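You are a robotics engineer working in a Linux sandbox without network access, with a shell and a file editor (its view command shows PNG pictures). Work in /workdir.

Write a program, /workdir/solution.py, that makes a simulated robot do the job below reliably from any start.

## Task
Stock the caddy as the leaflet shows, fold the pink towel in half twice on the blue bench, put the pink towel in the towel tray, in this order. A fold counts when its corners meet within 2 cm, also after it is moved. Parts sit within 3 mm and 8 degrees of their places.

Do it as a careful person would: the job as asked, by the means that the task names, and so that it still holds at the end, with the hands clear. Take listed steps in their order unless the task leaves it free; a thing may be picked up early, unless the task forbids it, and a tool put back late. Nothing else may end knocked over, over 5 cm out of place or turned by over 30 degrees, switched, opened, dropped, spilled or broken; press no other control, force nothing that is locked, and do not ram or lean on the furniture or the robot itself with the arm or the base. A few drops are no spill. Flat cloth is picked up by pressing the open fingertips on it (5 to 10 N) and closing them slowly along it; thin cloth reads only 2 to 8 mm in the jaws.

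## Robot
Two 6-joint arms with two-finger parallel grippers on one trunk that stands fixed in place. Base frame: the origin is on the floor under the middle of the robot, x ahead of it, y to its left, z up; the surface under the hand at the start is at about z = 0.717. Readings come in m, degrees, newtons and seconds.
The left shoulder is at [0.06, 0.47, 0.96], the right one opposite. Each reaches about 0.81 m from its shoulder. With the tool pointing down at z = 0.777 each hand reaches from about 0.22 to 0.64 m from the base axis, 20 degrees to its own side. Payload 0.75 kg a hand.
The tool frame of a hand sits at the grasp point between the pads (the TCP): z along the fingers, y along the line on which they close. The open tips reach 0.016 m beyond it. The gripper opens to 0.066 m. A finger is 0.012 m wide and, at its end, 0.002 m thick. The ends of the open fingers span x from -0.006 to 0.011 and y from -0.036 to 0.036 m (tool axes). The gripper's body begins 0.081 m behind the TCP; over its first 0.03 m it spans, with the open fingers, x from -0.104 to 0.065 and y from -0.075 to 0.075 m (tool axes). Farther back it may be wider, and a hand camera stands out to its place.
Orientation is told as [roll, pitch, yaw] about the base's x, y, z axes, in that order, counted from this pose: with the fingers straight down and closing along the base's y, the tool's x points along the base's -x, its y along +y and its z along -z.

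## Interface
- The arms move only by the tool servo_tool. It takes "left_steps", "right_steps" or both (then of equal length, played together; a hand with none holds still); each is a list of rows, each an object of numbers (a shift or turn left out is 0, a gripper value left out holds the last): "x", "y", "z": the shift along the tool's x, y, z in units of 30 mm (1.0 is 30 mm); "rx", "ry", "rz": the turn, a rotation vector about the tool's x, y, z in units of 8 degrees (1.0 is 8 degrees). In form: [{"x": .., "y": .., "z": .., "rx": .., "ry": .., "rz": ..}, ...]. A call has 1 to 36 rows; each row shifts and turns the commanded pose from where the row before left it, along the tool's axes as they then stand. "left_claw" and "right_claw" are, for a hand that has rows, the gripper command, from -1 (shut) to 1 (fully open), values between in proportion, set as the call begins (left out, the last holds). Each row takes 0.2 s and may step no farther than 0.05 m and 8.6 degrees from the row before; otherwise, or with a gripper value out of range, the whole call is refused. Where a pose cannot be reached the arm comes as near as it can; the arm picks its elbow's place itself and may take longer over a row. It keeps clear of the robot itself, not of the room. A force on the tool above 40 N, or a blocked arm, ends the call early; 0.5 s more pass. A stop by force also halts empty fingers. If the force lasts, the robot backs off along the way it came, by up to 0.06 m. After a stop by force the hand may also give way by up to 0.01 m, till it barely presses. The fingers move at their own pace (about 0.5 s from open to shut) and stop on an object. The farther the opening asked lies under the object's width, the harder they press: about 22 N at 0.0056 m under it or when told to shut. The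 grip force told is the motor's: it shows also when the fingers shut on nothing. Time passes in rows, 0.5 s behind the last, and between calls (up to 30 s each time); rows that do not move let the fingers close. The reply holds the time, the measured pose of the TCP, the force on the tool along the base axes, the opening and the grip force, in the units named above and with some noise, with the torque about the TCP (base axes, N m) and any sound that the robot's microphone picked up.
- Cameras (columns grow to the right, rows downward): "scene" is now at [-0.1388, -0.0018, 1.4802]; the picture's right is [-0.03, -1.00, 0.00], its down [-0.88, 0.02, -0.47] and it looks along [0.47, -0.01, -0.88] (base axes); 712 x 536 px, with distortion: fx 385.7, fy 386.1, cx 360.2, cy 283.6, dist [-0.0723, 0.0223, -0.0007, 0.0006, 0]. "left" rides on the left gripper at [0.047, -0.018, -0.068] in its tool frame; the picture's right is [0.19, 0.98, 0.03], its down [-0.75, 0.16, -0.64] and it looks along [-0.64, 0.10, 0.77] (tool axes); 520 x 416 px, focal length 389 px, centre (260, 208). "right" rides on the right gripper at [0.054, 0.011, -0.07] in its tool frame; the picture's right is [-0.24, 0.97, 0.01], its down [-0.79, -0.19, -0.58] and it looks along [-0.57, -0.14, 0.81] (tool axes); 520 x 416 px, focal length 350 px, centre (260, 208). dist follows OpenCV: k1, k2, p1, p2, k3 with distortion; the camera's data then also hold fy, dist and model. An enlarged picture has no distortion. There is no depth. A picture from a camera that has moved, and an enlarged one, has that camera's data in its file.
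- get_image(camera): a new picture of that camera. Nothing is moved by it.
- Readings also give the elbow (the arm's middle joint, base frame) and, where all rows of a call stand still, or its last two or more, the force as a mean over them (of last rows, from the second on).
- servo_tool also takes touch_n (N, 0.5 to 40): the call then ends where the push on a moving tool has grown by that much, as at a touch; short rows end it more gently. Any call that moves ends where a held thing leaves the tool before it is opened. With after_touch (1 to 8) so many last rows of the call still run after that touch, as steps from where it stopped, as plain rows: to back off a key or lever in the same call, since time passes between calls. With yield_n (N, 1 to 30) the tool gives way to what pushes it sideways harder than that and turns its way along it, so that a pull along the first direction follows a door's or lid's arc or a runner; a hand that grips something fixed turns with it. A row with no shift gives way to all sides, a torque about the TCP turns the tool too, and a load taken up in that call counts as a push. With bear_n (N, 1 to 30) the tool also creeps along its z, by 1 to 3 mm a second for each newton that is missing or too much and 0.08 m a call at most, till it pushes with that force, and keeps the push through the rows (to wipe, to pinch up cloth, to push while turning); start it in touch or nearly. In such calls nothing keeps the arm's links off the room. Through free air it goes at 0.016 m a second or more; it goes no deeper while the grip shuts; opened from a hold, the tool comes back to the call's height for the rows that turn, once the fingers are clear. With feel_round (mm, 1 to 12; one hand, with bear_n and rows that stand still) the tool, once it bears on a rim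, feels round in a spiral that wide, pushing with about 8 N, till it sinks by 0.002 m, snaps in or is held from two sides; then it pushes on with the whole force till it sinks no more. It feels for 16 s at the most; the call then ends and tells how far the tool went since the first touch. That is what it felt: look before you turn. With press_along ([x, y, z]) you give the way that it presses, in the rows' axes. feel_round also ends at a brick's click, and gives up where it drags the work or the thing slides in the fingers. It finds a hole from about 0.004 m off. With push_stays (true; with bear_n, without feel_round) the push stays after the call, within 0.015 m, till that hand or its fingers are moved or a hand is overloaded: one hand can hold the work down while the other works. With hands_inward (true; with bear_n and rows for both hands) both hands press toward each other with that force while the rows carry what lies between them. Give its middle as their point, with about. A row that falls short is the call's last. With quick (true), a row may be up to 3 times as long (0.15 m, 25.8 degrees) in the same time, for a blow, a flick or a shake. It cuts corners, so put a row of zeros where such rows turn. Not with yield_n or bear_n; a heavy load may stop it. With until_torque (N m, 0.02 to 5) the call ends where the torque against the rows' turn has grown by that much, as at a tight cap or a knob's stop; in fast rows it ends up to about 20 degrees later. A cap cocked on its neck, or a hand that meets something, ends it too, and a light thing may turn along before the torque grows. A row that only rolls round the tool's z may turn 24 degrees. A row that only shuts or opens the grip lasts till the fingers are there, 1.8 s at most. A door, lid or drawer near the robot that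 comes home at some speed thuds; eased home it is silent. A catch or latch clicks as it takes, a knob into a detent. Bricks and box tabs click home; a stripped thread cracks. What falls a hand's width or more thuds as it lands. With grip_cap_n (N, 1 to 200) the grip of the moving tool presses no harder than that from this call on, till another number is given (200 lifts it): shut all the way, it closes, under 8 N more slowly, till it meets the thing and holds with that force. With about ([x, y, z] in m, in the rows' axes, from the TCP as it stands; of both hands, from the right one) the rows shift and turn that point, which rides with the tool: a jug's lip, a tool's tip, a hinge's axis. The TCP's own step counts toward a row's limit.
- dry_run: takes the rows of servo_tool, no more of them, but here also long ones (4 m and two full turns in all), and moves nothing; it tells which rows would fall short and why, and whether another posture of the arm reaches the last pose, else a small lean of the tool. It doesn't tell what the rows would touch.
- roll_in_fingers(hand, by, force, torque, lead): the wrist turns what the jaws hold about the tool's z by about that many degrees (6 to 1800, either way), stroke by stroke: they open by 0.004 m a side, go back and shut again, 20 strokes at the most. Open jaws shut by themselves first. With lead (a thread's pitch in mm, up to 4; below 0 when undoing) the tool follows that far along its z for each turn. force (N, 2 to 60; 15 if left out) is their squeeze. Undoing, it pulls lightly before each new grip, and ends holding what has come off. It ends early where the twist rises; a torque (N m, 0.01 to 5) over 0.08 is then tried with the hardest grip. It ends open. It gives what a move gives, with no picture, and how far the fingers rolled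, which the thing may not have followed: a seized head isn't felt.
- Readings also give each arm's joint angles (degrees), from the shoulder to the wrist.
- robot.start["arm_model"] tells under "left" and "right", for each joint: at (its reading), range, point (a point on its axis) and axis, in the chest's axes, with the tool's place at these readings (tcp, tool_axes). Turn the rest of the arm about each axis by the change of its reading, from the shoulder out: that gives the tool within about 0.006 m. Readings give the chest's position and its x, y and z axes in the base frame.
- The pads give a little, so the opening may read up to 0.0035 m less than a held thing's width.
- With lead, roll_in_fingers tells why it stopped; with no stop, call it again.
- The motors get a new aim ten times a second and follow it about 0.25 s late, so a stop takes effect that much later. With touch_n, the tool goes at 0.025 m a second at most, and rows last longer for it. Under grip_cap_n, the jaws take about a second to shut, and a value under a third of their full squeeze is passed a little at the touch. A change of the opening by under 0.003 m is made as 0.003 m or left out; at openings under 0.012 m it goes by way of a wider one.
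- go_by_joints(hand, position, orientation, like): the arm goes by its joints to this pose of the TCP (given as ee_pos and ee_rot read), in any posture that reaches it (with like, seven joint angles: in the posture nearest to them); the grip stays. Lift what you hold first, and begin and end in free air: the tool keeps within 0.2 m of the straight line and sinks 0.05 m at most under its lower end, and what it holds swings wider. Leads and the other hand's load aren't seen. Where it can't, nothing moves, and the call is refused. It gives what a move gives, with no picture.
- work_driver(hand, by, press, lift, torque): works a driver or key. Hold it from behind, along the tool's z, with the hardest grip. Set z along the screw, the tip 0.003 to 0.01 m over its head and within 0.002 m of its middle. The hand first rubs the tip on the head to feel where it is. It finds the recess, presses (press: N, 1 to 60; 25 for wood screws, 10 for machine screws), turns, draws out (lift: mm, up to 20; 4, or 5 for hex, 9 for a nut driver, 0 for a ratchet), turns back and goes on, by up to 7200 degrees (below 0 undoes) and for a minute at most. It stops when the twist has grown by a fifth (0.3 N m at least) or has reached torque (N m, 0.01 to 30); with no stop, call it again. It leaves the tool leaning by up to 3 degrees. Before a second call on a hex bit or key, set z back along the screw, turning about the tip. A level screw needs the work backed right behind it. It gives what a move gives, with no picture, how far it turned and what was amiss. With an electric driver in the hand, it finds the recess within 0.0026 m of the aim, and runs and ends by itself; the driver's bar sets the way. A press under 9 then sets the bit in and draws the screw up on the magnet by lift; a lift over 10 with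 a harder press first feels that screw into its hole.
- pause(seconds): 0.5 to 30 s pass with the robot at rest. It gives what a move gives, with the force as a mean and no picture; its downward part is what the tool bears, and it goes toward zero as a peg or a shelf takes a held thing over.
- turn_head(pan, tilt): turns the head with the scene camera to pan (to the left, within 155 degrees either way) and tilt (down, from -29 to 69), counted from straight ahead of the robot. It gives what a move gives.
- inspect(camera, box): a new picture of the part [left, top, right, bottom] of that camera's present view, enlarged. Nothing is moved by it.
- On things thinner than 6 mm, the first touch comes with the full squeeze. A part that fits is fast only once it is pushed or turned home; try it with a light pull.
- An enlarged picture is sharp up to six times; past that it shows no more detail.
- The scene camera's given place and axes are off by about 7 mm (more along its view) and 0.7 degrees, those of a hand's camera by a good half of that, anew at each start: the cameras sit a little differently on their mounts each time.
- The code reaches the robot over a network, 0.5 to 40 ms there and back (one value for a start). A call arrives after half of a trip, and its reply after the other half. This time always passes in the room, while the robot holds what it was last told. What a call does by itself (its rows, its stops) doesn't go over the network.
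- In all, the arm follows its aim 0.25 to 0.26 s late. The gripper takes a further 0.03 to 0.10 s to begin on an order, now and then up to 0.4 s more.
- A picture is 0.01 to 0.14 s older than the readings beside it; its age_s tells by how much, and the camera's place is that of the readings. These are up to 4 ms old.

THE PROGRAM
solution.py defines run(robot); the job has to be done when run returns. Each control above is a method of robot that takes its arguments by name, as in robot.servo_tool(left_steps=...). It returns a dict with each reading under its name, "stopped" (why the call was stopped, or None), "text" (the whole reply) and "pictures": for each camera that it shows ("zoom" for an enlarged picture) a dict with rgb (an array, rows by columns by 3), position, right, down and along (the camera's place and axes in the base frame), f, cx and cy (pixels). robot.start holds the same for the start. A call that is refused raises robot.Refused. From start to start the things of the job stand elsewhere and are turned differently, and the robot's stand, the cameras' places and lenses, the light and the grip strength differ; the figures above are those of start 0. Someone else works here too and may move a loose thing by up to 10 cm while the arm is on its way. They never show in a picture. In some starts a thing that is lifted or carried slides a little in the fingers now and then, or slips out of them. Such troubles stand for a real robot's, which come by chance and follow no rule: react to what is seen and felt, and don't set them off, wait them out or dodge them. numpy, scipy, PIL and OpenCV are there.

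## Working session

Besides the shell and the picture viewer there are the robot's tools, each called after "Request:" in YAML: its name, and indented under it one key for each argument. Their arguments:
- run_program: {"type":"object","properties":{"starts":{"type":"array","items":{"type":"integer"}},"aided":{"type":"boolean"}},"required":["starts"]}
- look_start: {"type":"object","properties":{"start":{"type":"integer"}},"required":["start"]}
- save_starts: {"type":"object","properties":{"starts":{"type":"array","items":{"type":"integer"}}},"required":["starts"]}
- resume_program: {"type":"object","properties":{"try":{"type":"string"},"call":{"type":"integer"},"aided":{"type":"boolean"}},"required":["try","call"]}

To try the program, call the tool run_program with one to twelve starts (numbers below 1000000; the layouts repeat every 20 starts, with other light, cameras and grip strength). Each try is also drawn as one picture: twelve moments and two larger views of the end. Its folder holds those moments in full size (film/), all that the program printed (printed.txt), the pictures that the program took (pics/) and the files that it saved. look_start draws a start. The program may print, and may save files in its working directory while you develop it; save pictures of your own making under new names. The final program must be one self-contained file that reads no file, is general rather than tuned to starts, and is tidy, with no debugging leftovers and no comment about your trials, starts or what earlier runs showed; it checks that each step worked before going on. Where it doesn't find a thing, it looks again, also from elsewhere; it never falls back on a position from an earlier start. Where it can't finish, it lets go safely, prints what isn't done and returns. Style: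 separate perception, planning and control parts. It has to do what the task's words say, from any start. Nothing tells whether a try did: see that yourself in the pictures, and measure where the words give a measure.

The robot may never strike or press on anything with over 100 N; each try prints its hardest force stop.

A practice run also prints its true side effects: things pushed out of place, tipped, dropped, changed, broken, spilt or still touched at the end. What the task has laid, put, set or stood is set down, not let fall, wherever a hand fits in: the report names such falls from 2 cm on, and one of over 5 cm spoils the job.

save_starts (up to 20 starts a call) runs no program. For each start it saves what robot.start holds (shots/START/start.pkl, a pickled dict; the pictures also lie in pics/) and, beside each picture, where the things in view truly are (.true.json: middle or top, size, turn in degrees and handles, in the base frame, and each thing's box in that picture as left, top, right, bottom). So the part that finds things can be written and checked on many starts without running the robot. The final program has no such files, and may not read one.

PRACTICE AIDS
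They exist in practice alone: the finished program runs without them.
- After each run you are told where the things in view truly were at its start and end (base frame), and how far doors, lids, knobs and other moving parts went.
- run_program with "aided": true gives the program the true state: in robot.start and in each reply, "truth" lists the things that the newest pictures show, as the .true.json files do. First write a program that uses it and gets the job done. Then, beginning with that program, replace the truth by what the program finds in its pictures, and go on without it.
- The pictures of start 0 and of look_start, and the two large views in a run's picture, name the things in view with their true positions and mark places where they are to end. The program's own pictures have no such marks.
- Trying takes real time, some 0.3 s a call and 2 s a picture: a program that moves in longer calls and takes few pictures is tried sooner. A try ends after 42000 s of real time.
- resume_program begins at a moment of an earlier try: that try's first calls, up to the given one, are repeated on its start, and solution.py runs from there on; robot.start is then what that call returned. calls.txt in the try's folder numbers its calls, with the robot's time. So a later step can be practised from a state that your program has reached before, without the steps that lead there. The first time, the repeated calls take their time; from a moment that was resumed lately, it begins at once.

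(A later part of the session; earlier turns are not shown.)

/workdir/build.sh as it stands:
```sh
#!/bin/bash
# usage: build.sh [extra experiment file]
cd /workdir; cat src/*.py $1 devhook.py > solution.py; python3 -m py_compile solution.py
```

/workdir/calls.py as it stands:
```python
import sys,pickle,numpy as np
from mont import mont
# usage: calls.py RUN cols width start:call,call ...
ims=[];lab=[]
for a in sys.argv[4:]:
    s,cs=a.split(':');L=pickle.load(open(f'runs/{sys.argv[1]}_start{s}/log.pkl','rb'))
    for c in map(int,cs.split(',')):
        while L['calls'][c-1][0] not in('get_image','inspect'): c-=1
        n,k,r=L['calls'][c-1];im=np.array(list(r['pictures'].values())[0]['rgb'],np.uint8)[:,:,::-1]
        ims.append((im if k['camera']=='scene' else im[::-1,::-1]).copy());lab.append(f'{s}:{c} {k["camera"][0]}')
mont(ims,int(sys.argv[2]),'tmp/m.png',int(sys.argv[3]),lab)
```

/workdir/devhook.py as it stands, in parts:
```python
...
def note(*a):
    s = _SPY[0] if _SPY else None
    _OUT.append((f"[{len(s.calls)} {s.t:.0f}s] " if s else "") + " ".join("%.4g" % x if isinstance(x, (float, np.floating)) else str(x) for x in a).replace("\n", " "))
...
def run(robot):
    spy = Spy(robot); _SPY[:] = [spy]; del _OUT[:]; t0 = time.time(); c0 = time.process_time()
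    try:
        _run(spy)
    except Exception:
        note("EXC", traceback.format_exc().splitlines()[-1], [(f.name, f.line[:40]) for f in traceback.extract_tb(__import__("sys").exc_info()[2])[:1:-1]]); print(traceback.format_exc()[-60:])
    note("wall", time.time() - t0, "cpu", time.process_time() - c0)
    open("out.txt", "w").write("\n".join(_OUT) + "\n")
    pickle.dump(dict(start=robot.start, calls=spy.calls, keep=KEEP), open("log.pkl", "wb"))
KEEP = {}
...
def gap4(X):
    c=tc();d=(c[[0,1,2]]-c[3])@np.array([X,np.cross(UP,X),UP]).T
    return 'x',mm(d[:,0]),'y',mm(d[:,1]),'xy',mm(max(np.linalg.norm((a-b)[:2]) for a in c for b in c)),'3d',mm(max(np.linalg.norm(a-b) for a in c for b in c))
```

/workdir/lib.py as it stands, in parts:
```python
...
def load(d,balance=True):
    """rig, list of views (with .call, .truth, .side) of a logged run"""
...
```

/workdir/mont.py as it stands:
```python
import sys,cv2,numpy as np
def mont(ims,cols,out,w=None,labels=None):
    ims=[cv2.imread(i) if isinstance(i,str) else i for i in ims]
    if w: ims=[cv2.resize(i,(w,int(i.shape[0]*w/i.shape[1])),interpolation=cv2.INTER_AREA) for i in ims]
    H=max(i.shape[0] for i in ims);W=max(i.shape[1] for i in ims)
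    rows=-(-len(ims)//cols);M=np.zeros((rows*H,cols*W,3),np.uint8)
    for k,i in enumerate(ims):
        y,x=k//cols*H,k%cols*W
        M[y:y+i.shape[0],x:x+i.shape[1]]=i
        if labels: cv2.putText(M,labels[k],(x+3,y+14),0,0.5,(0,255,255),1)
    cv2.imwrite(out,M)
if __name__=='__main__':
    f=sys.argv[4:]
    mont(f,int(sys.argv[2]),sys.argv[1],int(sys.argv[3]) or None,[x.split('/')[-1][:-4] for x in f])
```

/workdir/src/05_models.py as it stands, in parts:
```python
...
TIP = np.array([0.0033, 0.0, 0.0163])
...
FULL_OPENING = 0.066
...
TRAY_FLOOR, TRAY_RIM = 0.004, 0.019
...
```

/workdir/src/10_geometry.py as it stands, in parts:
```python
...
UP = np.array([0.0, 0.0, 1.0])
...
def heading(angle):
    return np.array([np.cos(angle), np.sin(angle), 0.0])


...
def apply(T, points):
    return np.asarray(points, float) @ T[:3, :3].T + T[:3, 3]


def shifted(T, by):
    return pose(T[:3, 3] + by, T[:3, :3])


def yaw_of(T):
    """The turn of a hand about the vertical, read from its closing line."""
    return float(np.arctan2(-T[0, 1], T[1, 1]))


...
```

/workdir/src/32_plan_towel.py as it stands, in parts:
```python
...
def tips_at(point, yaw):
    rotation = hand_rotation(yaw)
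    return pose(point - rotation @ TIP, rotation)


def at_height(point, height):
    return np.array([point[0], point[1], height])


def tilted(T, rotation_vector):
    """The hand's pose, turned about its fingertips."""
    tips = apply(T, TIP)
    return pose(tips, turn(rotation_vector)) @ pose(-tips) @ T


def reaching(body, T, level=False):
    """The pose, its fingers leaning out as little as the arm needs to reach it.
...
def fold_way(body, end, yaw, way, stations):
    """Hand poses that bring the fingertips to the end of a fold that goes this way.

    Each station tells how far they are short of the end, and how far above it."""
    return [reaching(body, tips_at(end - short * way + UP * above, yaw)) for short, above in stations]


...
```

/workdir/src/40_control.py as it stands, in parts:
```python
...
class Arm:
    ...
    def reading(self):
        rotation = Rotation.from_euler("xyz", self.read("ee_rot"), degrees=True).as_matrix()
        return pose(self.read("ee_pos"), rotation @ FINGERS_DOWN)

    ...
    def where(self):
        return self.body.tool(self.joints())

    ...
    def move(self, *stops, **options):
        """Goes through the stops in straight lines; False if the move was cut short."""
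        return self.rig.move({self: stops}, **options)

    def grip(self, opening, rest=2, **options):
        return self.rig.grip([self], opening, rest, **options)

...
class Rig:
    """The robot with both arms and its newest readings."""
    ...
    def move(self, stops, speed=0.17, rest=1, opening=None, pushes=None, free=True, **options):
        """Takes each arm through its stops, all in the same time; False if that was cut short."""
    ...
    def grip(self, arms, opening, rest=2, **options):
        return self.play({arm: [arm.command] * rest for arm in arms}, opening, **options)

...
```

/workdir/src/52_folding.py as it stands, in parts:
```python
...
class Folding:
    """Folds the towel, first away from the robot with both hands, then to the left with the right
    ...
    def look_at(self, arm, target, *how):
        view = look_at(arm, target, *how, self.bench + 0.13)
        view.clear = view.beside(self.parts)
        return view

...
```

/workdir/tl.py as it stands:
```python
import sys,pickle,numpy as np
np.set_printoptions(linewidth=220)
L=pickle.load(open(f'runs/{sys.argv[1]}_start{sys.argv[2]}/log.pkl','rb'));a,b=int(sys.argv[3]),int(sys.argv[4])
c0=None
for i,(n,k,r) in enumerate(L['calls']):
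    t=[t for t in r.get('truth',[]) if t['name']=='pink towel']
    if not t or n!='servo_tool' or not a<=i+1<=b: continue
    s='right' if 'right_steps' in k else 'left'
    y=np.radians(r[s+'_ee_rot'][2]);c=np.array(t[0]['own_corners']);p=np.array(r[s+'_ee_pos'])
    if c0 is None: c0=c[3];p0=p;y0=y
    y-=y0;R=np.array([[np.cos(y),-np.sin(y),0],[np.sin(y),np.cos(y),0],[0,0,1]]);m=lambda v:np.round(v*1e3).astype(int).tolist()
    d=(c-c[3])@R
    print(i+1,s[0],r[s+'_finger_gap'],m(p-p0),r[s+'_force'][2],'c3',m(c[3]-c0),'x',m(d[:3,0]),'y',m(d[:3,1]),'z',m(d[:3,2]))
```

Request:
run_program:
  starts: [0,2,13,16,19]
  aided: true

```text
start 0: the program ran to its end; ended at 153 s after 90 calls; force stops 0; side effects: none; picture: runs/023_start0/film.png
truly, at the start (base frame, m): mouthwash beaker middle [0.434, 0.26, 0.76], turned -88.0 degrees; polish tub middle [0.4, 0.427, 0.746], turned 99.0 degrees; brushing timer middle [0.434, 0.386, 0.76], turned 143.0 degrees; microbrush tube middle [0.345, 0.469, 0.757], turned -87.0 degrees; mixing pot middle [0.302, 0.408, 0.743], turned -8.0 degrees; mixing pot middle [0.276, 0.317, 0.743], turned 96.0 degrees; varnish bottle middle [0.354, 0.378, 0.755], turned -130.0 degrees; varnish bottle middle [0.366, 0.258, 0.755], turned -88.0 degrees; floss dispenser middle [0.32, 0.334, 0.748], turned 26.0 degrees; pink towel middle [0.467, 0.018, 0.72], its own corners [[0.307, 0.171, 0.72], [0.315, -0.131, 0.721], [0.619, -0.129, 0.72], [0.611, 0.174, 0.72]], 100% lying open; blue bench top [0.592, 0.018, 0.717], turned -88.0 degrees; towel tray top [0.433, -0.288, 0.721], turned -81.0 degrees; hygiene set-up board middle [0.435, 0.347, 0.721], turned -88.0 degrees; hygiene caddy middle [0.541, 0.351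, 0.737], turned -88.0 degrees; towel tray middle [0.433, -0.288, 0.728], turned -81.0 degrees
truly, at the end (base frame, m): mouthwash beaker middle [0.434, 0.26, 0.76], turned -88.0 degrees; polish tub middle [0.4, 0.427, 0.746], turned 99.0 degrees; brushing timer middle [0.434, 0.386, 0.76], turned 143.0 degrees; microbrush tube middle [0.345, 0.469, 0.757], turned -87.0 degrees; mixing pot middle [0.302, 0.408, 0.743], turned -8.0 degrees; mixing pot middle [0.276, 0.317, 0.743], turned 96.0 degrees; varnish bottle middle [0.354, 0.378, 0.755], turned -130.0 degrees; varnish bottle middle [0.366, 0.258, 0.755], turned -88.0 degrees; floss dispenser middle [0.32, 0.334, 0.748], turned 26.0 degrees; pink towel middle [0.429, -0.291, 0.734], its own corners [[0.487, -0.211, 0.73], [0.486, -0.21, 0.736], [0.49, -0.222, 0.742], [0.487, -0.211, 0.724]], 26% lying open; blue bench top [0.592, 0.018, 0.717], turned -88.0 degrees; towel tray top [0.433, -0.288, 0.721], turned -81.0 degrees; towel tray middle [0.433, -0.288, 0.728], turned -81.0 degrees; hygiene set-up board middle [0.435, 0.347, 0.721], turned -88.0 degrees; hygiene caddy middle [0.541, 0.351, 0.737], turned -88.0 degrees

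start 2: the program ran to its end; ended at 155 s after 92 calls; force stops 0; side effects: none; picture: runs/023_start2/film.png
truly, at the start (base frame, m): mouthwash beaker middle [0.462, 0.171, 0.756], turned -81.0 degrees; polish tub middle [0.42, 0.311, 0.741], turned -125.0 degrees; brushing timer middle [0.359, 0.335, 0.755], turned -26.0 degrees; microbrush tube middle [0.331, 0.201, 0.752], turned 96.0 degrees; mixing pot middle [0.278, 0.26, 0.738], turned 50.0 degrees; mixing pot middle [0.325, 0.126, 0.738], turned -14.0 degrees; varnish bottle middle [0.403, 0.24, 0.75], turned 178.0 degrees; varnish bottle middle [0.442, 0.253, 0.75], turned -169.0 degrees; floss dispenser middle [0.273, 0.335, 0.743], turned 2.0 degrees; pink towel middle [0.527, -0.074, 0.714], its own corners [[0.349, 0.058, 0.714], [0.394, -0.241, 0.715], [0.694, -0.202, 0.714], [0.65, 0.097, 0.714]], 100% lying open; blue bench top [0.651, -0.059, 0.712], turned -81.0 degrees; towel tray top [0.549, -0.36, 0.716], turned -98.0 degrees; hygiene set-up board middle [0.455, 0.249, 0.716], turned -81.0 degrees; hygiene caddy middle [0.573, 0.267, 0.732], turned -81.0 degrees
truly, at the end (base frame, m): mouthwash beaker middle [0.462, 0.171, 0.756], turned -81.0 degrees; polish tub middle [0.42, 0.311, 0.741], turned -125.0 degrees; brushing timer middle [0.359, 0.335, 0.755], turned -26.0 degrees; microbrush tube middle [0.331, 0.201, 0.752], turned 96.0 degrees; mixing pot middle [0.278, 0.26, 0.738], turned 50.0 degrees; mixing pot middle [0.325, 0.126, 0.738], turned -14.0 degrees; varnish bottle middle [0.403, 0.24, 0.75], turned 178.0 degrees; varnish bottle middle [0.442, 0.253, 0.75], turned -169.0 degrees; floss dispenser middle [0.273, 0.335, 0.743], turned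 2.0 degrees; pink towel middle [0.546, -0.362, 0.729], its own corners [[0.624, -0.302, 0.724], [0.621, -0.298, 0.73], [0.62, -0.314, 0.736], [0.626, -0.3, 0.718]], 25% lying open; blue bench top [0.651, -0.059, 0.712], turned -81.0 degrees; towel tray top [0.549, -0.36, 0.716], turned -98.0 degrees; towel tray middle [0.549, -0.36, 0.722], turned -98.0 degrees; hygiene set-up board middle [0.455, 0.249, 0.716], turned -81.0 degrees

start 13: the program ran to its end; ended at 169 s after 97 calls; force stops 0; side effects: none; picture: runs/023_start13/film.png
truly, at the start (base frame, m): mouthwash beaker middle [0.448, 0.167, 0.77], turned -85.0 degrees; polish tub middle [0.419, 0.34, 0.754], turned 130.0 degrees; brushing timer middle [0.338, 0.342, 0.769], turned -54.0 degrees; microbrush tube middle [0.355, 0.301, 0.766], turned -30.0 degrees; mixing pot middle [0.294, 0.335, 0.751], turned -23.0 degrees; mixing pot middle [0.306, 0.175, 0.751], turned -157.0 degrees; varnish bottle middle [0.356, 0.257, 0.764], turned -39.0 degrees; varnish bottle middle [0.425, 0.247, 0.764], turned -85.0 degrees; floss dispenser middle [0.317, 0.215, 0.756], turned 147.0 degrees; pink towel middle [0.496, -0.073, 0.726], its own corners [[0.327, 0.07, 0.726], [0.352, -0.231, 0.728], [0.655, -0.212, 0.726], [0.63, 0.09, 0.726]], 100% lying open; blue bench top [0.62, -0.067, 0.723], turned -85.0 degrees; towel tray top [0.487, -0.42, 0.727], turned -86.0 degrees; hygiene set-up board middle [0.445, 0.253, 0.728], turned -85.0 degrees; hygiene caddy middle [0.553, 0.263, 0.745], turned -85.0 degrees; towel tray middle [0.487, -0.42, 0.734], turned -86.0 degrees
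truly, at the end (base frame, m): mouthwash beaker middle [0.448, 0.167, 0.77], turned -85.0 degrees; polish tub middle [0.419, 0.34, 0.754], turned 130.0 degrees; brushing timer middle [0.338, 0.342, 0.769], turned -54.0 degrees; microbrush tube middle [0.355, 0.301, 0.766], turned -30.0 degrees; mixing pot middle [0.294, 0.335, 0.751], turned -23.0 degrees; mixing pot middle [0.306, 0.175, 0.751], turned -157.0 degrees; varnish bottle middle [0.356, 0.257, 0.764], turned -39.0 degrees; varnish bottle middle [0.425, 0.247, 0.764], turned -85.0 degrees; floss dispenser middle [0.317, 0.215, 0.756], turned 147.0 degrees; pink towel middle [0.486, -0.419, 0.74], its own corners [[0.556, -0.348, 0.736], [0.554, -0.345, 0.741], [0.557, -0.364, 0.748], [0.554, -0.346, 0.73]], 25% lying open; blue bench top [0.62, -0.067, 0.723], turned -85.0 degrees; towel tray top [0.487, -0.42, 0.727], turned -86.0 degrees; towel tray middle [0.487, -0.42, 0.734], turned -86.0 degrees; hygiene set-up board middle [0.445, 0.253, 0.728], turned -85.0 degrees

start 16: the program ran to its end; ended at 153 s after 91 calls; force stops 0; side effects: none; picture: runs/023_start16/film.png
truly, at the start (base frame, m): mouthwash beaker middle [0.447, 0.243, 0.767], turned -92.0 degrees; polish tub middle [0.456, 0.429, 0.751], turned -87.0 degrees; brushing timer middle [0.401, 0.336, 0.765], turned 27.0 degrees; microbrush tube middle [0.4, 0.417, 0.762], turned -144.0 degrees; mixing pot middle [0.308, 0.429, 0.748], turned 29.0 degrees; mixing pot middle [0.318, 0.263, 0.748], turned -139.0 degrees; varnish bottle middle [0.354, 0.423, 0.76], turned -133.0 degrees; varnish bottle middle [0.356, 0.37, 0.76], turned 160.0 degrees; floss dispenser middle [0.303, 0.337, 0.753], turned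 98.0 degrees; pink towel middle [0.463, -0.003, 0.725], its own corners [[0.314, 0.162, 0.725], [0.299, -0.14, 0.726], [0.602, -0.161, 0.725], [0.617, 0.141, 0.725]], 100% lying open; blue bench top [0.587, -0.013, 0.722], turned -92.0 degrees; towel tray top [0.434, -0.321, 0.726], turned -132.0 degrees; hygiene set-up board middle [0.456, 0.328, 0.726], turned -92.0 degrees; hygiene caddy middle [0.575, 0.323, 0.742], turned -92.0 degrees; towel tray middle [0.434, -0.321, 0.732], turned -132.0 degrees; caddy leaflet middle [0.743, -0.106, 0.862], turned -93.0 degrees
truly, at the end (base frame, m): mouthwash beaker middle [0.447, 0.243, 0.767], turned -92.0 degrees; polish tub middle [0.456, 0.429, 0.751], turned -87.0 degrees; brushing timer middle [0.401, 0.336, 0.765], turned 27.0 degrees; microbrush tube middle [0.4, 0.417, 0.762], turned -144.0 degrees; mixing pot middle [0.308, 0.429, 0.748], turned 29.0 degrees; mixing pot middle [0.318, 0.263, 0.748], turned -139.0 degrees; varnish bottle middle [0.354, 0.423, 0.76], turned -133.0 degrees; varnish bottle middle [0.356, 0.37, 0.76], turned 160.0 degrees; floss dispenser middle [0.303, 0.337, 0.753], turned 98.0 degrees; pink towel middle [0.436, -0.321, 0.739], its own corners [[0.436, -0.226, 0.734], [0.425, -0.214, 0.74], [0.44, -0.224, 0.746], [0.438, -0.226, 0.729]], 27% lying open; blue bench top [0.587, -0.013, 0.722], turned -92.0 degrees; towel tray top [0.434, -0.321, 0.726], turned -132.0 degrees; towel tray middle [0.434, -0.321, 0.732], turned -132.0 degrees; hygiene set-up board middle [0.456, 0.328, 0.726], turned -92.0 degrees; hygiene caddy middle [0.575, 0.323, 0.742], turned -92.0 degrees; caddy leaflet middle [0.743, -0.106, 0.862], turned -93.0 degrees

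start 19: the program ran to its end; ended at 80 s after 48 calls; force stops 0; side effects: hc towel is still touched; picture: runs/023_start19/film.png
truly, at the start (base frame, m): mouthwash beaker middle [0.439, 0.272, 0.769], turned -86.0 degrees; polish tub middle [0.357, 0.426, 0.755], turned -86.0 degrees; brushing timer middle [0.423, 0.332, 0.768], turned -26.0 degrees; microbrush tube middle [0.427, 0.421, 0.766], turned -171.0 degrees; mixing pot middle [0.295, 0.433, 0.753], turned -43.0 degrees; mixing pot middle [0.28, 0.393, 0.753], turned 55.0 degrees; varnish bottle middle [0.369, 0.385, 0.764], turned -30.0 degrees; varnish bottle middle [0.368, 0.267, 0.764], turned -86.0 degrees; floss dispenser middle [0.295, 0.326, 0.757], turned 139.0 degrees; pink towel middle [0.483, 0.021, 0.732], its own corners [[0.317, 0.167, 0.731], [0.347, -0.133, 0.737], [0.638, -0.121, 0.731], [0.62, 0.181, 0.731]], 100% lying open; blue bench top [0.607, 0.025, 0.728], turned -86.0 degrees; towel tray top [0.454, -0.232, 0.732], turned -107.0 degrees; hygiene set-up board middle [0.439, 0.349, 0.732], turned -86.0 degrees; towel tray middle [0.454, -0.232, 0.738], turned -107.0 degrees; hygiene caddy middle [0.552, 0.357, 0.747], turned -86.0 degrees
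truly, at the end (base frame, m): mouthwash beaker middle [0.439, 0.272, 0.769], turned -86.0 degrees; polish tub middle [0.357, 0.426, 0.755], turned -86.0 degrees; brushing timer middle [0.423, 0.332, 0.768], turned -26.0 degrees; microbrush tube middle [0.427, 0.421, 0.766], turned -171.0 degrees; mixing pot middle [0.295, 0.433, 0.753], turned -43.0 degrees; mixing pot middle [0.28, 0.393, 0.753], turned 55.0 degrees; varnish bottle middle [0.369, 0.385, 0.764], turned -30.0 degrees; varnish bottle middle [0.368, 0.267, 0.764], turned -86.0 degrees; floss dispenser middle [0.295, 0.326, 0.757], turned 139.0 degrees; pink towel middle [0.4, 0.058, 0.736], its own corners [[0.453, 0.218, 0.733], [0.47, -0.069, 0.762], [0.449, -0.063, 0.758], [0.457, 0.203, 0.731]], 49% lying open; blue bench top [0.607, 0.025, 0.728], turned -86.0 degrees; towel tray top [0.454, -0.232, 0.732], turned -107.0 degrees; towel tray middle [0.454, -0.232, 0.738], turned -107.0 degrees; caddy leaflet middle [0.788, -0.023, 0.858], turned -96.0 degrees; hygiene set-up board middle [0.439, 0.349, 0.732], turned -86.0 degrees; hygiene caddy middle [0.552, 0.357, 0.747], turned -86.0 degrees
the hand")
<run_path>.Failure: the towel is not in the hand
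```

```bash
cd /workdir && for s in 0 2 13 16 19; do echo == $s; grep -e FOLD -e LAID -e ' gap' -e EXC -e 'end ' -e far runs/023_start$s/out.txt | cut -d' ' -f3- | tr -d "',"; done; tail -7 runs/023_start19/out.txt | cut -c1-200; grep wall runs/023*/out.txt
```

```text
== 0
gap [0.0045 0.0041]
far -3 3 [2 3 0]
far -8 4 [-2 2 0]
FOLD1 [[-1 12 7] [2 20 9]]
gap [0.012]
end [-3 8] [3 2] [83 130 3]
FOLD2 (x [0 -3 -2] y [10 11 3] xy 11 3d 18)
gap [0.0092]
LAID (x [0 -1 1] y [0 1 -11] xy 13 3d 21)
== 2
gap [0.0046 0.0039]
far 0 4 [3 1 0]
far -2 4 [-3 1 0]
FOLD1 [[0 7 6] [2 9 7]]
gap [0.0124]
end [-2 3] [0 1] [80 133 1]
FOLD2 (x [1 -5 -6] y [5 10 -4] xy 14 3d 19)
gap [0.0095]
LAID (x [-2 -5 -4] y [-2 1 -15] xy 16 3d 24)
== 13
gap [0.0043 0.004]
far -2 4 [3 2 0]
far -5 4 [-4 3 0]
FOLD1 [[0 6 6] [1 12 6]]
gap [0.0123]
end [-1 3] [3 3] [77 138 3]
FOLD2 (x [1 -2 -1] y [3 9 -5] xy 14 3d 19)
gap [0.0086]
LAID (x [2 0 2] y [-2 1 -18] xy 19 3d 26)
== 16
gap [0.0042 0.0039]
far 7 4 [0 4 0]
far 2 3 [-4 5 0]
FOLD1 [[-4 11 9] [-1 12 10]]
gap [0.007]
end [-5 5] [3 0] [89 136 3]
FOLD2 (x [-2 -3 -1] y [10 26 10] xy 26 3d 27)
gap [0.009]
LAID (x [-1 0 3] y [1 18 0] xy 18 3d 21)
== 19
gap [0.0041 0.0042]
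far -2 4 [4 9 0]
far 0 3 [5 21 0]
FOLD1 [[-3 15 2] [19 26 2]]
gap [0.0064]
EXC <run_path>.Failure: the towel is not in the hand [(check_hold raise Failure("the towel is not in the h) (pinch self.check_hold(hands pinch)) (pinch_right_edge self.pinch({arm: reaching(arm.body hand) (fold_left point = self.pinch_right_edge(pinch 2))]
[37 64s] survey 2 [399, 59, 731] [158, 318] 7.524 0.9117
[39 67s] edge -2 [-53, 4, -6]
[43 73s] press [(10.3, [-1, -4, -4])]
[47 78s] closed [(12.3, [-3, 11, -2])]
[48 80s] gap [0.0064]
[48 80s] EXC <run_path>.Failure: the towel is not in the hand [('check_hold', 'raise Failure("the towel is not in the h'), ('pinch', 'self.check_hold(hands, pinch)'), ('pinch_right_edge', 'self.pinch(
[48 80s] wall 178.4 cpu 2.448
runs/023_start0/out.txt:[90 153s] wall 346.8 cpu 3.906
runs/023_start13/out.txt:[97 169s] wall 364.6 cpu 4.609
runs/023_start16/out.txt:[91 153s] wall 389 cpu 4.183
runs/023_start19/out.txt:[48 80s] wall 178.4 cpu 2.448
runs/023_start2/out.txt:[92 155s] wall 367.8 cpu 4.144
```

```bash
cd /workdir && grep -e FOLD2 -e LAID -e closed runs/023_start{0,13}/out.txt | cut -c1-80; python3 tl.py 023 0 70 90; python3 tl.py 023 13 76 94; python3 calls.py 023 3 400 0:68,70,88 13:75,77,95
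```

```text
runs/023_start0/out.txt:[21 34s] closed [(9.7, [0, 0, -1]), (7.9, [1, -2, -3])]
runs/023_start0/out.txt:[46 76s] closed [(8.5, [5, 15, -2])]
runs/023_start0/out.txt:[58 98s] FOLD2 ('x', [0, -3, -2], 'y', [10, 11, 3], 'xy'
runs/023_start0/out.txt:[79 132s] closed [(12.0, [5, 24, 1])]
runs/023_start0/out.txt:[86 147s] LAID ('x', [0, -1, 1], 'y', [0, 1, -11], 'xy',
runs/023_start13/out.txt:[26 45s] closed [(11.2, [1, 3, -1]), (6.6, [0, 0, -3])]
runs/023_start13/out.txt:[53 92s] closed [(8.6, [1, 11, -3])]
runs/023_start13/out.txt:[65 114s] FOLD2 ('x', [1, -2, -1], 'y', [3, 9, -5], 'xy
runs/023_start13/out.txt:[86 147s] closed [(5.8, [-1, 16, 0])]
runs/023_start13/out.txt:[93 163s] LAID ('x', [2, 0, 2], 'y', [-2, 1, -18], 'xy'
70 r 0.0659 [0, 0, 0] -0.8 c3 [0, 0, 0] x [0, -3, -2] y [10, 11, 3] z [5, 11, 18]
72 r 0.0659 [62, 16, -55] 0.4 c3 [0, 0, 0] x [0, -3, -2] y [10, 11, 3] z [5, 11, 18]
73 r 0.0659 [62, 13, -80] 1.9 c3 [0, 0, 0] x [0, -3, -2] y [10, 11, 3] z [5, 11, 18]
74 r 0.066 [64, 11, -97] 1.1 c3 [0, 0, 0] x [0, -3, -2] y [10, 11, 3] z [5, 11, 18]
75 r 0.0659 [64, 10, -106] 7.8 c3 [0, -1, 0] x [0, -3, -2] y [11, 11, 3] z [5, 11, 18]
76 r 0.0495 [65, 17, -105] 8.3 c3 [1, -5, 0] x [0, -3, -2] y [11, 11, 3] z [5, 11, 18]
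77 r 0.0331 [67, 23, -105] 9.2 c3 [2, -8, 0] x [0, -3, -2] y [11, 12, 3] z [5, 11, 18]
78 r 0.0188 [70, 31, -105] 10.6 c3 [-1, -2, 0] x [0, -3, -2] y [11, 11, 3] z [5, 11, 18]
79 r 0.0123 [69, 35, -102] 12.0 c3 [-3, 1, 0] x [-1, -4, -2] y [10, 11, 3] z [5, 11, 18]
80 r 0.0092 [66, 34, -91] -1.9 c3 [-3, 0, 0] x [-1, -4, -3] y [10, 11, 3] z [5, 11, 18]
81 r 0.0091 [62, 13, -66] -1.5 c3 [-4, -33, 0] x [1, -2, -2] y [10, 11, 3] z [5, 11, 18]
82 r 0.009 [100, -136, -64] -0.9 c3 [15, -161, 2] x [-1, -3, -1] y [2, 5, -6] z [6, 15, 30]
83 r 0.009 [106, -197, -71] -1.4 c3 [22, -220, 4] x [-1, -2, 1] y [0, 1, -10] z [6, 12, 18]
84 r 0.009 [112, -217, -85] 1.8 c3 [23, -232, 4] x [-1, -2, 1] y [0, 0, -11] z [6, 12, 18]
85 r 0.0502 [111, -218, -85] 1.0 c3 [23, -232, 4] x [-1, -1, 1] y [0, 1, -11] z [6, 12, 18]
86 r 0.066 [107, -217, 15] -2.7 c3 [23, -232, 4] x [0, -1, 1] y [0, 1, -11] z [6, 12, 18]
87 r 0.066 [79, -153, 157] -1.2 c3 [23, -232, 4] x [0, -1, 4] y [0, 1, -11] z [6, 12, 18]
89 r 0.066 [59, -187, 150] -0.3 c3 [23, -232, 4] x [0, 0, -8] y [0, 1, -8] z [6, 12, 18]
77 r 0.066 [0, 0, 0] 0.7 c3 [0, 0, 0] x [1, -2, -1] y [3, 9, -5] z [6, 11, 18]
79 r 0.066 [59, 27, -50] 1.1 c3 [0, 0, 0] x [1, -2, -1] y [3, 9, -5] z [6, 11, 18]
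80 r 0.066 [60, 28, -81] 1.4 c3 [0, 0, 0] x [1, -2, -1] y [3, 9, -5] z [6, 11, 18]
81 r 0.066 [59, 26, -95] 1.5 c3 [0, 0, 0] x [1, -2, -1] y [3, 9, -5] z [6, 11, 18]
82 r 0.066 [58, 24, -104] 8.0 c3 [0, -3, 0] x [1, -2, -2] y [4, 10, -5] z [6, 11, 18]
83 r 0.0472 [57, 27, -104] 11.7 c3 [1, -10, 0] x [1, -2, -2] y [4, 10, -5] z [6, 11, 18]
84 r 0.0327 [58, 32, -104] 13.2 c3 [2, -14, 0] x [1, -2, -1] y [4, 10, -5] z [6, 11, 18]
85 r 0.0167 [59, 42, -102] 6.6 c3 [-4, -6, 0] x [1, -2, -1] y [4, 10, -5] z [6, 11, 18]
86 r 0.0087 [59, 42, -102] 5.8 c3 [-4, -6, 0] x [1, -2, -1] y [4, 9, -5] z [6, 11, 18]
87 r 0.0086 [58, 50, -82] -1.3 c3 [-4, -4, 0] x [1, -2, -1] y [4, 10, -4] z [6, 11, 18]
88 r 0.0085 [58, 26, -65] -2.4 c3 [1, -30, 0] x [1, -2, -1] y [4, 10, -5] z [6, 11, 18]
89 r 0.0085 [114, -159, -61] -1.2 c3 [59, -209, 0] x [2, -3, 1] y [0, 3, -12] z [7, 14, 33]
90 r 0.0085 [118, -221, -67] -0.5 c3 [68, -272, 4] x [2, 0, 4] y [-2, 1, -16] z [6, 12, 18]
91 r 0.0085 [117, -240, -84] -0.5 c3 [69, -286, 4] x [1, 0, 3] y [-2, 1, -17] z [6, 11, 18]
92 r 0.0502 [117, -241, -84] -0.1 c3 [69, -286, 4] x [1, 0, 3] y [-2, 1, -17] z [6, 11, 18]
93 r 0.066 [119, -241, 18] -2.4 c3 [69, -286, 4] x [2, 0, 4] y [-2, 1, -18] z [6, 11, 18]
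94 r 0.066 [122, -149, 168] -1.6 c3 [69, -286, 4] x [3, -1, 13] y [-1, 1, -13] z [6, 11, 18]
```

View /workdir/tmp/m.png

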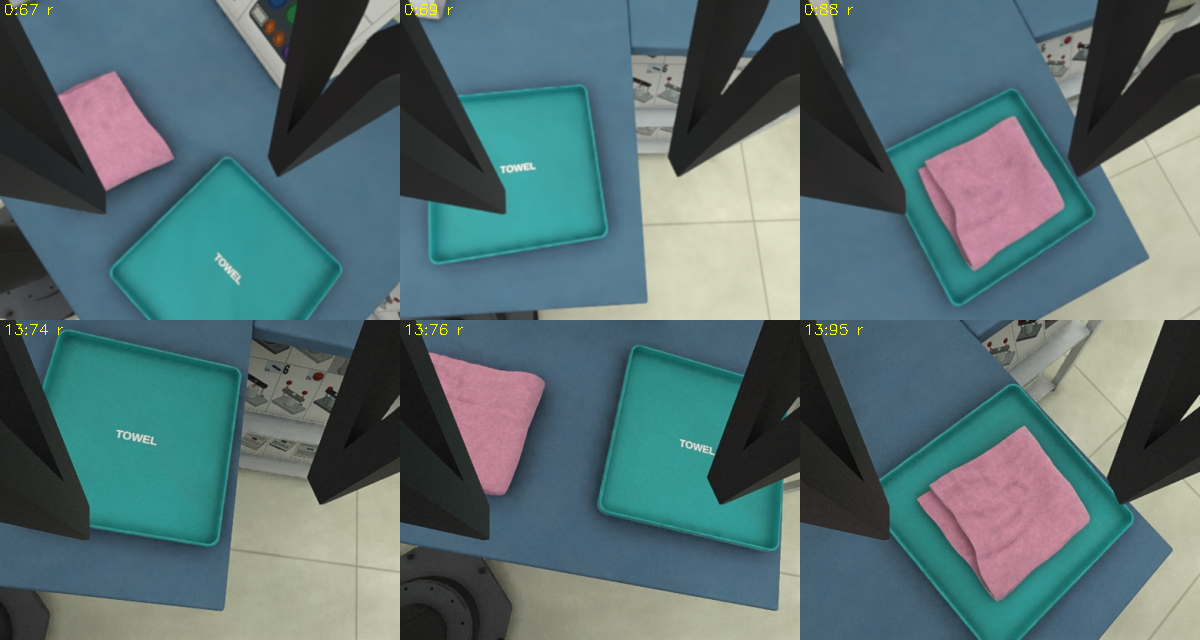

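```bash
cd /workdir && cut -c1-260 exc.py | head -30; cut -c1-200 exbase.py | head; sed -n 78,88p runs/023_start0/calls.txt | cut -c1-120
```

```text
def tip_pose(p,yaw,lean=0):
    R=hand_rotation(yaw,lean);return pose(p-R@TIP,R)
def both(rig,stops,speed=.08,rest=1,opening=None,push=0,learn=True):
    paths={a:trace_path([a.where(),*s],speed) for a,s in stops.items()}
    n=max(map(len,paths.values()))
    ok=rig.play({a:a.commands_for([p[min(len(p)-1,int((k+1)*len(p)/n-1e-9))] for k in range(n)]+p[-1:]*rest,push) for a,p in paths.items()},{a:(opening[a] if isinstance(opening,dict) else opening) for a in stops})
    if ok and learn and not push:
        for a in stops: a.learn(paths[a][-1])
    return ok
def err(T): return [(((apply(a.where(),TIP)-apply(t,TIP))*1e3).round().astype(int).tolist(),a.read('force')[2],a.opening()) for a,t in T.items()]
def pinch(rig,T,W,force=7,steps=4):
    up=lambda h:{a:[shifted(t,UP*h)] for a,t in T.items()}
    both(rig,up(.05),.12,opening=W);both(rig,up(.02),.06);both(rig,up(.007),.03)
    both(rig,up(0),.03,2,push=force);note('bear',err(T))
    for w in np.linspace(1,0,steps+1)[1:]: rig.play({a:[a.command]*2 for a in T},{a:W[a]*w for a in T})

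    both(rig,up(.015),.03,2);note('lifted',err(T))
def mm(x): return np.round(np.asarray(x)*1e3).astype(int).tolist()
import numpy as np, pickle, time
from scipy.spatial.transform import Rotation as Rot
R0=np.diag([-1.,1,-1])
def rmat(rpy): return Rot.from_euler('xyz',rpy,degrees=True).as_matrix()@R0
LOG=[]
def rows(p0,R0_,p1,R1,step=0.03,ang=7):
    rv=Rot.from_matrix(R0_.T@R1).as_rotvec()
    n=int(max(1,np.ceil(np.linalg.norm(p1-p0)/step),np.ceil(np.degrees(np.linalg.norm(rv))/ang)))
    out=[];R=R0_
    for i in range(n):
78 130.9 s servo_tool
79 132.3 s servo_tool
80 133.8 s servo_tool
81 135.4 s servo_tool
82 139.4 s servo_tool
83 141.5 s servo_tool
84 142.8 s servo_tool
85 144.4 s servo_tool
86 146.9 s servo_tool
87 149.3 s servo_tool
88 149.3 s get_image
```

```bash
cd /workdir && cat > mkres.py <<'E'
"""mkres.py RUN start : writes res.py with what a resumed program needs"""
import sys,pickle,numpy as np
L=pickle.load(open(f'runs/{sys.argv[1]}_start{sys.argv[2]}/log.pkl','rb'))
def plain(x):
    if isinstance(x,dict): return {k:plain(v) for k,v in x.items() if k not in('rgb','truth','text')}
    if isinstance(x,(np.ndarray,np.floating)): return x.tolist()
    if isinstance(x,(list,tuple)): return [plain(v) for v in x]
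    return x
open('res.py','w').write(f'''
START0={plain(L['start'])!r}
KEEP0={plain(L['keep'])!r}
def resumed(robot):
    now=robot.start;robot.start=START0;rig=Rig(robot);rig.state=now
    KEEP.update({{k:(np.array(v) if k!='caddy' else (np.array(v[0]),v[1])) for k,v in KEEP0.items()}})
    for a in(rig.left,rig.right):
        a.command=a.reading()
        if a.side in KEEP: a.body.errors=KEEP[a.side];a.balance=KEEP[a.side+'_balance']
    return rig
''')
E
sed -i 's/pickle.dump(dict(start=robot.start/pickle.dump(dict(start=spy.start/' devhook.py
python3 mkres.py 023 13
cat > ex11.py <<'E'
from types import SimpleNamespace as NS
def run(robot):
    rig=resumed(robot);arm=rig.right;bench=float(KEEP['bench']);F=Folding(rig,bench,[])
    tray=NS(middle=np.array([.49,-.42,bench]),yaw=np.radians(4));yaw=yaw_of(arm.where());p=at_height(apply(arm.where(),TIP),bench)
    way=heading(tray.yaw-np.pi/2);end=at_height(tray.middle,bench+TRAY_FLOOR)+.04*way
    lift,speed,roll=VAR
    stops=[reaching(arm.body,tips_at(p+.02*way+UP*(lift+.003),yaw)),*fold_way(arm.body,end,tray.yaw,way,((.08,lift),(.02,min(lift,.04)),(0,.025)))]
    stops=[tilted(T,-T[:3,0]*roll) for T in stops]
    arm.move(stops[0],speed=.05);note(gap4(heading(yaw)))
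    arm.move(*stops[1:],speed=speed);note(gap4(heading(yaw)))
    arm.grip(.05,rest=4);arm.move(reaching(arm.body,shifted(stops[-1],UP*.1)),speed=.06,opening=FULL_OPENING)
    print(VAR,gap4(heading(yaw)))
    F.look_at(arm,tray.middle,.3,0,-22,0)
E
echo 'VAR=(.045,.22,0)' > var.py; ./build.sh "res.py var.py ex11.py"
```

```text
(no output)
```

Request:
resume_program:
  try: "023_start13"
  call: 87
  aided: true

```text
start 13: the program ran to its end; ended at 159 s after 6 calls; force stops 0; side effects: none; picture: runs/024_start13/film.png
truly, at the start (base frame, m): mouthwash beaker middle [0.448, 0.167, 0.77], turned -85.0 degrees; polish tub middle [0.419, 0.34, 0.754], turned 130.0 degrees; brushing timer middle [0.338, 0.342, 0.769], turned -54.0 degrees; microbrush tube middle [0.355, 0.301, 0.766], turned -30.0 degrees; mixing pot middle [0.294, 0.335, 0.751], turned -23.0 degrees; mixing pot middle [0.306, 0.175, 0.751], turned -157.0 degrees; varnish bottle middle [0.356, 0.257, 0.764], turned -39.0 degrees; varnish bottle middle [0.425, 0.247, 0.764], turned -85.0 degrees; floss dispenser middle [0.317, 0.215, 0.756], turned 147.0 degrees; pink towel middle [0.496, -0.073, 0.726], its own corners [[0.327, 0.07, 0.726], [0.352, -0.231, 0.728], [0.655, -0.212, 0.726], [0.63, 0.09, 0.726]], 100% lying open; blue bench top [0.62, -0.067, 0.723], turned -85.0 degrees; towel tray top [0.487, -0.42, 0.727], turned -86.0 degrees; hygiene set-up board middle [0.445, 0.253, 0.728], turned -85.0 degrees; hygiene caddy middle [0.553, 0.263, 0.745], turned -85.0 degrees; towel tray middle [0.487, -0.42, 0.734], turned -86.0 degrees
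truly, at the end (base frame, m): mouthwash beaker middle [0.448, 0.167, 0.77], turned -85.0 degrees; polish tub middle [0.419, 0.34, 0.754], turned 130.0 degrees; brushing timer middle [0.338, 0.342, 0.769], turned -54.0 degrees; microbrush tube middle [0.355, 0.301, 0.766], turned -30.0 degrees; mixing pot middle [0.294, 0.335, 0.751], turned -23.0 degrees; mixing pot middle [0.306, 0.175, 0.751], turned -157.0 degrees; varnish bottle middle [0.356, 0.257, 0.764], turned -39.0 degrees; varnish bottle middle [0.425, 0.247, 0.764], turned -85.0 degrees; floss dispenser middle [0.317, 0.215, 0.756], turned 147.0 degrees; pink towel middle [0.492, -0.414, 0.74], its own corners [[0.563, -0.342, 0.736], [0.56, -0.34, 0.742], [0.563, -0.36, 0.748], [0.56, -0.341, 0.73]], 25% lying open; blue bench top [0.62, -0.067, 0.723], turned -85.0 degrees; towel tray top [0.487, -0.42, 0.727], turned -86.0 degrees; towel tray middle [0.487, -0.42, 0.734], turned -86.0 degrees; caddy leaflet middle [0.755, -0.114, 0.859], turned -87.0 degrees; hygiene set-up board middle [0.445, 0.253, 0.728], turned -85.0 degrees
(0.045, 0.22, 0) ('x', [3, 0, 1], 'y', [-1, 1, -19], 'xy', 20, '3d', 26)
```

```bash
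cd /workdir && echo 'VAR=(.026,.06,0)' > var.py; ./build.sh "res.py var.py ex11.py"
```

```text
(no output)
```

Request:
resume_program:
  try: "023_start13"
  call: 87
  aided: true

```text
start 13: the program ran to its end; ended at 162 s after 6 calls; force stops 0; side effects: none; picture: runs/025_start13/film.png
truly, at the start (base frame, m): mouthwash beaker middle [0.448, 0.167, 0.77], turned -85.0 degrees; polish tub middle [0.419, 0.34, 0.754], turned 130.0 degrees; brushing timer middle [0.338, 0.342, 0.769], turned -54.0 degrees; microbrush tube middle [0.355, 0.301, 0.766], turned -30.0 degrees; mixing pot middle [0.294, 0.335, 0.751], turned -23.0 degrees; mixing pot middle [0.306, 0.175, 0.751], turned -157.0 degrees; varnish bottle middle [0.356, 0.257, 0.764], turned -39.0 degrees; varnish bottle middle [0.425, 0.247, 0.764], turned -85.0 degrees; floss dispenser middle [0.317, 0.215, 0.756], turned 147.0 degrees; pink towel middle [0.496, -0.073, 0.726], its own corners [[0.327, 0.07, 0.726], [0.352, -0.231, 0.728], [0.655, -0.212, 0.726], [0.63, 0.09, 0.726]], 100% lying open; blue bench top [0.62, -0.067, 0.723], turned -85.0 degrees; towel tray top [0.487, -0.42, 0.727], turned -86.0 degrees; hygiene set-up board middle [0.445, 0.253, 0.728], turned -85.0 degrees; hygiene caddy middle [0.553, 0.263, 0.745], turned -85.0 degrees; towel tray middle [0.487, -0.42, 0.734], turned -86.0 degrees
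truly, at the end (base frame, m): mouthwash beaker middle [0.448, 0.167, 0.77], turned -85.0 degrees; polish tub middle [0.419, 0.34, 0.754], turned 130.0 degrees; brushing timer middle [0.338, 0.342, 0.769], turned -54.0 degrees; microbrush tube middle [0.355, 0.301, 0.766], turned -30.0 degrees; mixing pot middle [0.294, 0.335, 0.751], turned -23.0 degrees; mixing pot middle [0.306, 0.175, 0.751], turned -157.0 degrees; varnish bottle middle [0.356, 0.257, 0.764], turned -39.0 degrees; varnish bottle middle [0.425, 0.247, 0.764], turned -85.0 degrees; floss dispenser middle [0.317, 0.215, 0.756], turned 147.0 degrees; pink towel middle [0.495, -0.404, 0.744], its own corners [[0.564, -0.336, 0.732], [0.56, -0.331, 0.737], [0.562, -0.349, 0.744], [0.563, -0.339, 0.726]], 24% lying open; blue bench top [0.62, -0.067, 0.723], turned -85.0 degrees; towel tray top [0.51, -0.555, 0.727], turned -89.0 degrees; towel tray middle [0.51, -0.555, 0.734], turned -89.0 degrees; caddy leaflet middle [0.755, -0.114, 0.859], turned -87.0 degrees; hygiene set-up board middle [0.445, 0.253, 0.728], turned -85.0 degrees
(0.026, 0.06, 0) ('x', [1, -2, -2], 'y', [3, 8, -10], 'xy', 18, '3d', 21)
```

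```bash
cd /workdir && echo 'VAR=(.036,.06,-.5)' > var.py; ./build.sh "res.py var.py ex11.py"
```

```text
(no output)
```

Request:
resume_program:
  try: "023_start13"
  call: 87
  aided: true

```text
start 13: the program ran to its end; ended at 163 s after 6 calls; force stops 0; side effects: none; picture: runs/026_start13/film.png
truly, at the start (base frame, m): mouthwash beaker middle [0.448, 0.167, 0.77], turned -85.0 degrees; polish tub middle [0.419, 0.34, 0.754], turned 130.0 degrees; brushing timer middle [0.338, 0.342, 0.769], turned -54.0 degrees; microbrush tube middle [0.355, 0.301, 0.766], turned -30.0 degrees; mixing pot middle [0.294, 0.335, 0.751], turned -23.0 degrees; mixing pot middle [0.306, 0.175, 0.751], turned -157.0 degrees; varnish bottle middle [0.356, 0.257, 0.764], turned -39.0 degrees; varnish bottle middle [0.425, 0.247, 0.764], turned -85.0 degrees; floss dispenser middle [0.317, 0.215, 0.756], turned 147.0 degrees; pink towel middle [0.496, -0.073, 0.726], its own corners [[0.327, 0.07, 0.726], [0.352, -0.231, 0.728], [0.655, -0.212, 0.726], [0.63, 0.09, 0.726]], 100% lying open; blue bench top [0.62, -0.067, 0.723], turned -85.0 degrees; towel tray top [0.487, -0.42, 0.727], turned -86.0 degrees; hygiene set-up board middle [0.445, 0.253, 0.728], turned -85.0 degrees; hygiene caddy middle [0.553, 0.263, 0.745], turned -85.0 degrees; towel tray middle [0.487, -0.42, 0.734], turned -86.0 degrees
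truly, at the end (base frame, m): mouthwash beaker middle [0.448, 0.167, 0.77], turned -85.0 degrees; polish tub middle [0.419, 0.34, 0.754], turned 130.0 degrees; brushing timer middle [0.338, 0.342, 0.769], turned -54.0 degrees; microbrush tube middle [0.355, 0.301, 0.766], turned -30.0 degrees; mixing pot middle [0.294, 0.335, 0.751], turned -23.0 degrees; mixing pot middle [0.306, 0.175, 0.751], turned -157.0 degrees; varnish bottle middle [0.356, 0.257, 0.764], turned -39.0 degrees; varnish bottle middle [0.425, 0.247, 0.764], turned -85.0 degrees; floss dispenser middle [0.317, 0.215, 0.756], turned 147.0 degrees; pink towel middle [0.488, -0.407, 0.74], its own corners [[0.558, -0.34, 0.736], [0.557, -0.331, 0.741], [0.56, -0.346, 0.748], [0.556, -0.339, 0.73]], 26% lying open; blue bench top [0.62, -0.067, 0.723], turned -85.0 degrees; towel tray top [0.487, -0.42, 0.727], turned -86.0 degrees; towel tray middle [0.487, -0.42, 0.734], turned -86.0 degrees; caddy leaflet middle [0.755, -0.114, 0.859], turned -87.0 degrees; hygiene set-up board middle [0.445, 0.253, 0.728], turned -85.0 degrees
(0.036, 0.06, -0.5) ('x', [2, 2, 3], 'y', [-1, 8, -7], 'xy', 15, '3d', 20)
```

```bash
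cd /workdir && cat runs/026_start13/out.txt; echo 'VAR=(.046,.06,-.75)' > var.py; ./build.sh "res.py var.py ex11.py"
```

```text
[1 151s] ('x', [1, -1, -1], 'y', [4, 11, -3], 'xy', 14, '3d', 18)
[2 156s] ('x', [2, 1, 1], 'y', [-2, 7, -7], 'xy', 14, '3d', 19)
[6 163s] wall 55.33 cpu 0.1438
```

Request:
resume_program:
  try: "023_start13"
  call: 87
  aided: true

```text
start 13: the program ran to its end; ended at 165 s after 6 calls; force stops 0; side effects: none; picture: runs/027_start13/film.png
truly, at the start (base frame, m): mouthwash beaker middle [0.448, 0.167, 0.77], turned -85.0 degrees; polish tub middle [0.419, 0.34, 0.754], turned 130.0 degrees; brushing timer middle [0.338, 0.342, 0.769], turned -54.0 degrees; microbrush tube middle [0.355, 0.301, 0.766], turned -30.0 degrees; mixing pot middle [0.294, 0.335, 0.751], turned -23.0 degrees; mixing pot middle [0.306, 0.175, 0.751], turned -157.0 degrees; varnish bottle middle [0.356, 0.257, 0.764], turned -39.0 degrees; varnish bottle middle [0.425, 0.247, 0.764], turned -85.0 degrees; floss dispenser middle [0.317, 0.215, 0.756], turned 147.0 degrees; pink towel middle [0.496, -0.073, 0.726], its own corners [[0.327, 0.07, 0.726], [0.352, -0.231, 0.728], [0.655, -0.212, 0.726], [0.63, 0.09, 0.726]], 100% lying open; blue bench top [0.62, -0.067, 0.723], turned -85.0 degrees; towel tray top [0.487, -0.42, 0.727], turned -86.0 degrees; hygiene set-up board middle [0.445, 0.253, 0.728], turned -85.0 degrees; hygiene caddy middle [0.553, 0.263, 0.745], turned -85.0 degrees; towel tray middle [0.487, -0.42, 0.734], turned -86.0 degrees
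truly, at the end (base frame, m): mouthwash beaker middle [0.448, 0.167, 0.77], turned -85.0 degrees; polish tub middle [0.419, 0.34, 0.754], turned 130.0 degrees; brushing timer middle [0.338, 0.342, 0.769], turned -54.0 degrees; microbrush tube middle [0.355, 0.301, 0.766], turned -30.0 degrees; mixing pot middle [0.294, 0.335, 0.751], turned -23.0 degrees; mixing pot middle [0.306, 0.175, 0.751], turned -157.0 degrees; varnish bottle middle [0.356, 0.257, 0.764], turned -39.0 degrees; varnish bottle middle [0.425, 0.247, 0.764], turned -85.0 degrees; floss dispenser middle [0.317, 0.215, 0.756], turned 147.0 degrees; pink towel middle [0.489, -0.411, 0.74], its own corners [[0.559, -0.345, 0.736], [0.556, -0.332, 0.74], [0.558, -0.348, 0.748], [0.556, -0.344, 0.73]], 26% lying open; blue bench top [0.62, -0.067, 0.723], turned -85.0 degrees; towel tray top [0.487, -0.42, 0.727], turned -86.0 degrees; towel tray middle [0.487, -0.42, 0.734], turned -86.0 degrees; caddy leaflet middle [0.755, -0.114, 0.859], turned -87.0 degrees; hygiene set-up board middle [0.445, 0.253, 0.728], turned -85.0 degrees
(0.046, 0.06, -0.75) ('x', [3, 1, 2], 'y', [-1, 12, -4], 'xy', 16, '3d', 19)
```

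```bash
cd /workdir && cat runs/027_start13/out.txt; python3 - <<'E'
import pickle,numpy as np,cv2,glob
from mont import mont
ims=[]
for r in('024','026','027'):
    L=pickle.load(open(f'runs/{r}_start13/log.pkl','rb'));ims.append(np.array(L['calls'][-1][2]['pictures']['right']['rgb'],np.uint8)[::-1,::-1,::-1].copy())
mont(ims,3,'tmp/m.png',400,['0','-.5','-.75'])
E
```

```text
[1 151s] ('x', [1, -1, -1], 'y', [5, 11, -3], 'xy', 14, '3d', 18)
[2 157s] ('x', [2, 0, 2], 'y', [-1, 12, -4], 'xy', 16, '3d', 19)
[6 164s] wall 60.79 cpu 0.159
```

View /workdir/tmp/m.png

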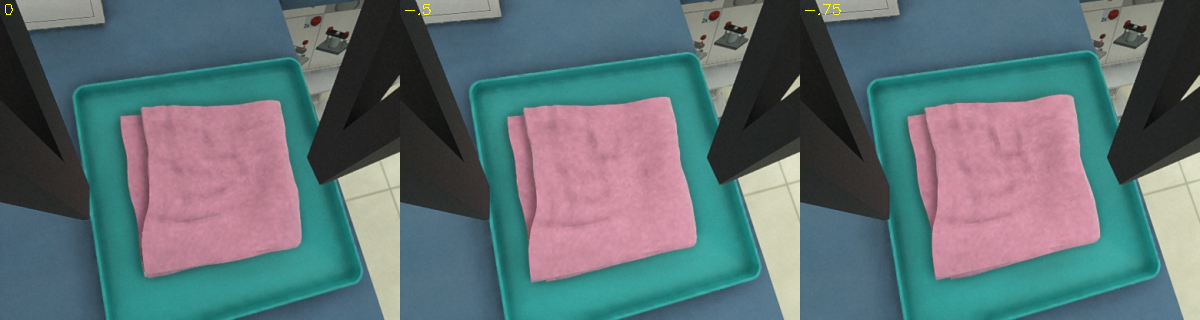

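```bash
cd /workdir && grep -e far -e corner -e survey runs/023_start19/out.txt | cut -c1-90; grep far runs/023_start13/out.txt; python3 - <<'E'
import re,subprocess
def calls(s,key): return [re.match(r'\[(\d+)',l)[1] for l in open(f'runs/023_start{s}/out.txt') if key in l]
subprocess.run(['python3','calls.py','023','4','330','19:'+','.join(calls(19,'survey')[:1]+calls(19,'] corner')[1:]+calls(19,'] far')+calls(19,'survey')[-1:]+calls(19,'] edge')),'13:'+','.join(calls(13,'] far'))])
E
```

```text
[5 8s] survey 2 [483, 16, 728] [315, 308] 2.099 0.9149
[11 18s] survey 3 [451, -236, 744] [218, 218] -17.1 0.9737
[13 22s] corner [1, 1, -3] [2, -1, -6]
[14 22s] corner [-5, 8, -3] [-7, 10, -12]
[26 42s] far -2 4 [4, 9, 0]
[27 42s] far 0 3 [5, 21, 0]
[37 64s] survey 2 [399, 59, 731] [158, 318] 7.524 0.9117
[30 52s] far -2 4 [3, 2, 0]
[31 52s] far -5 4 [-4, 3, 0]
```

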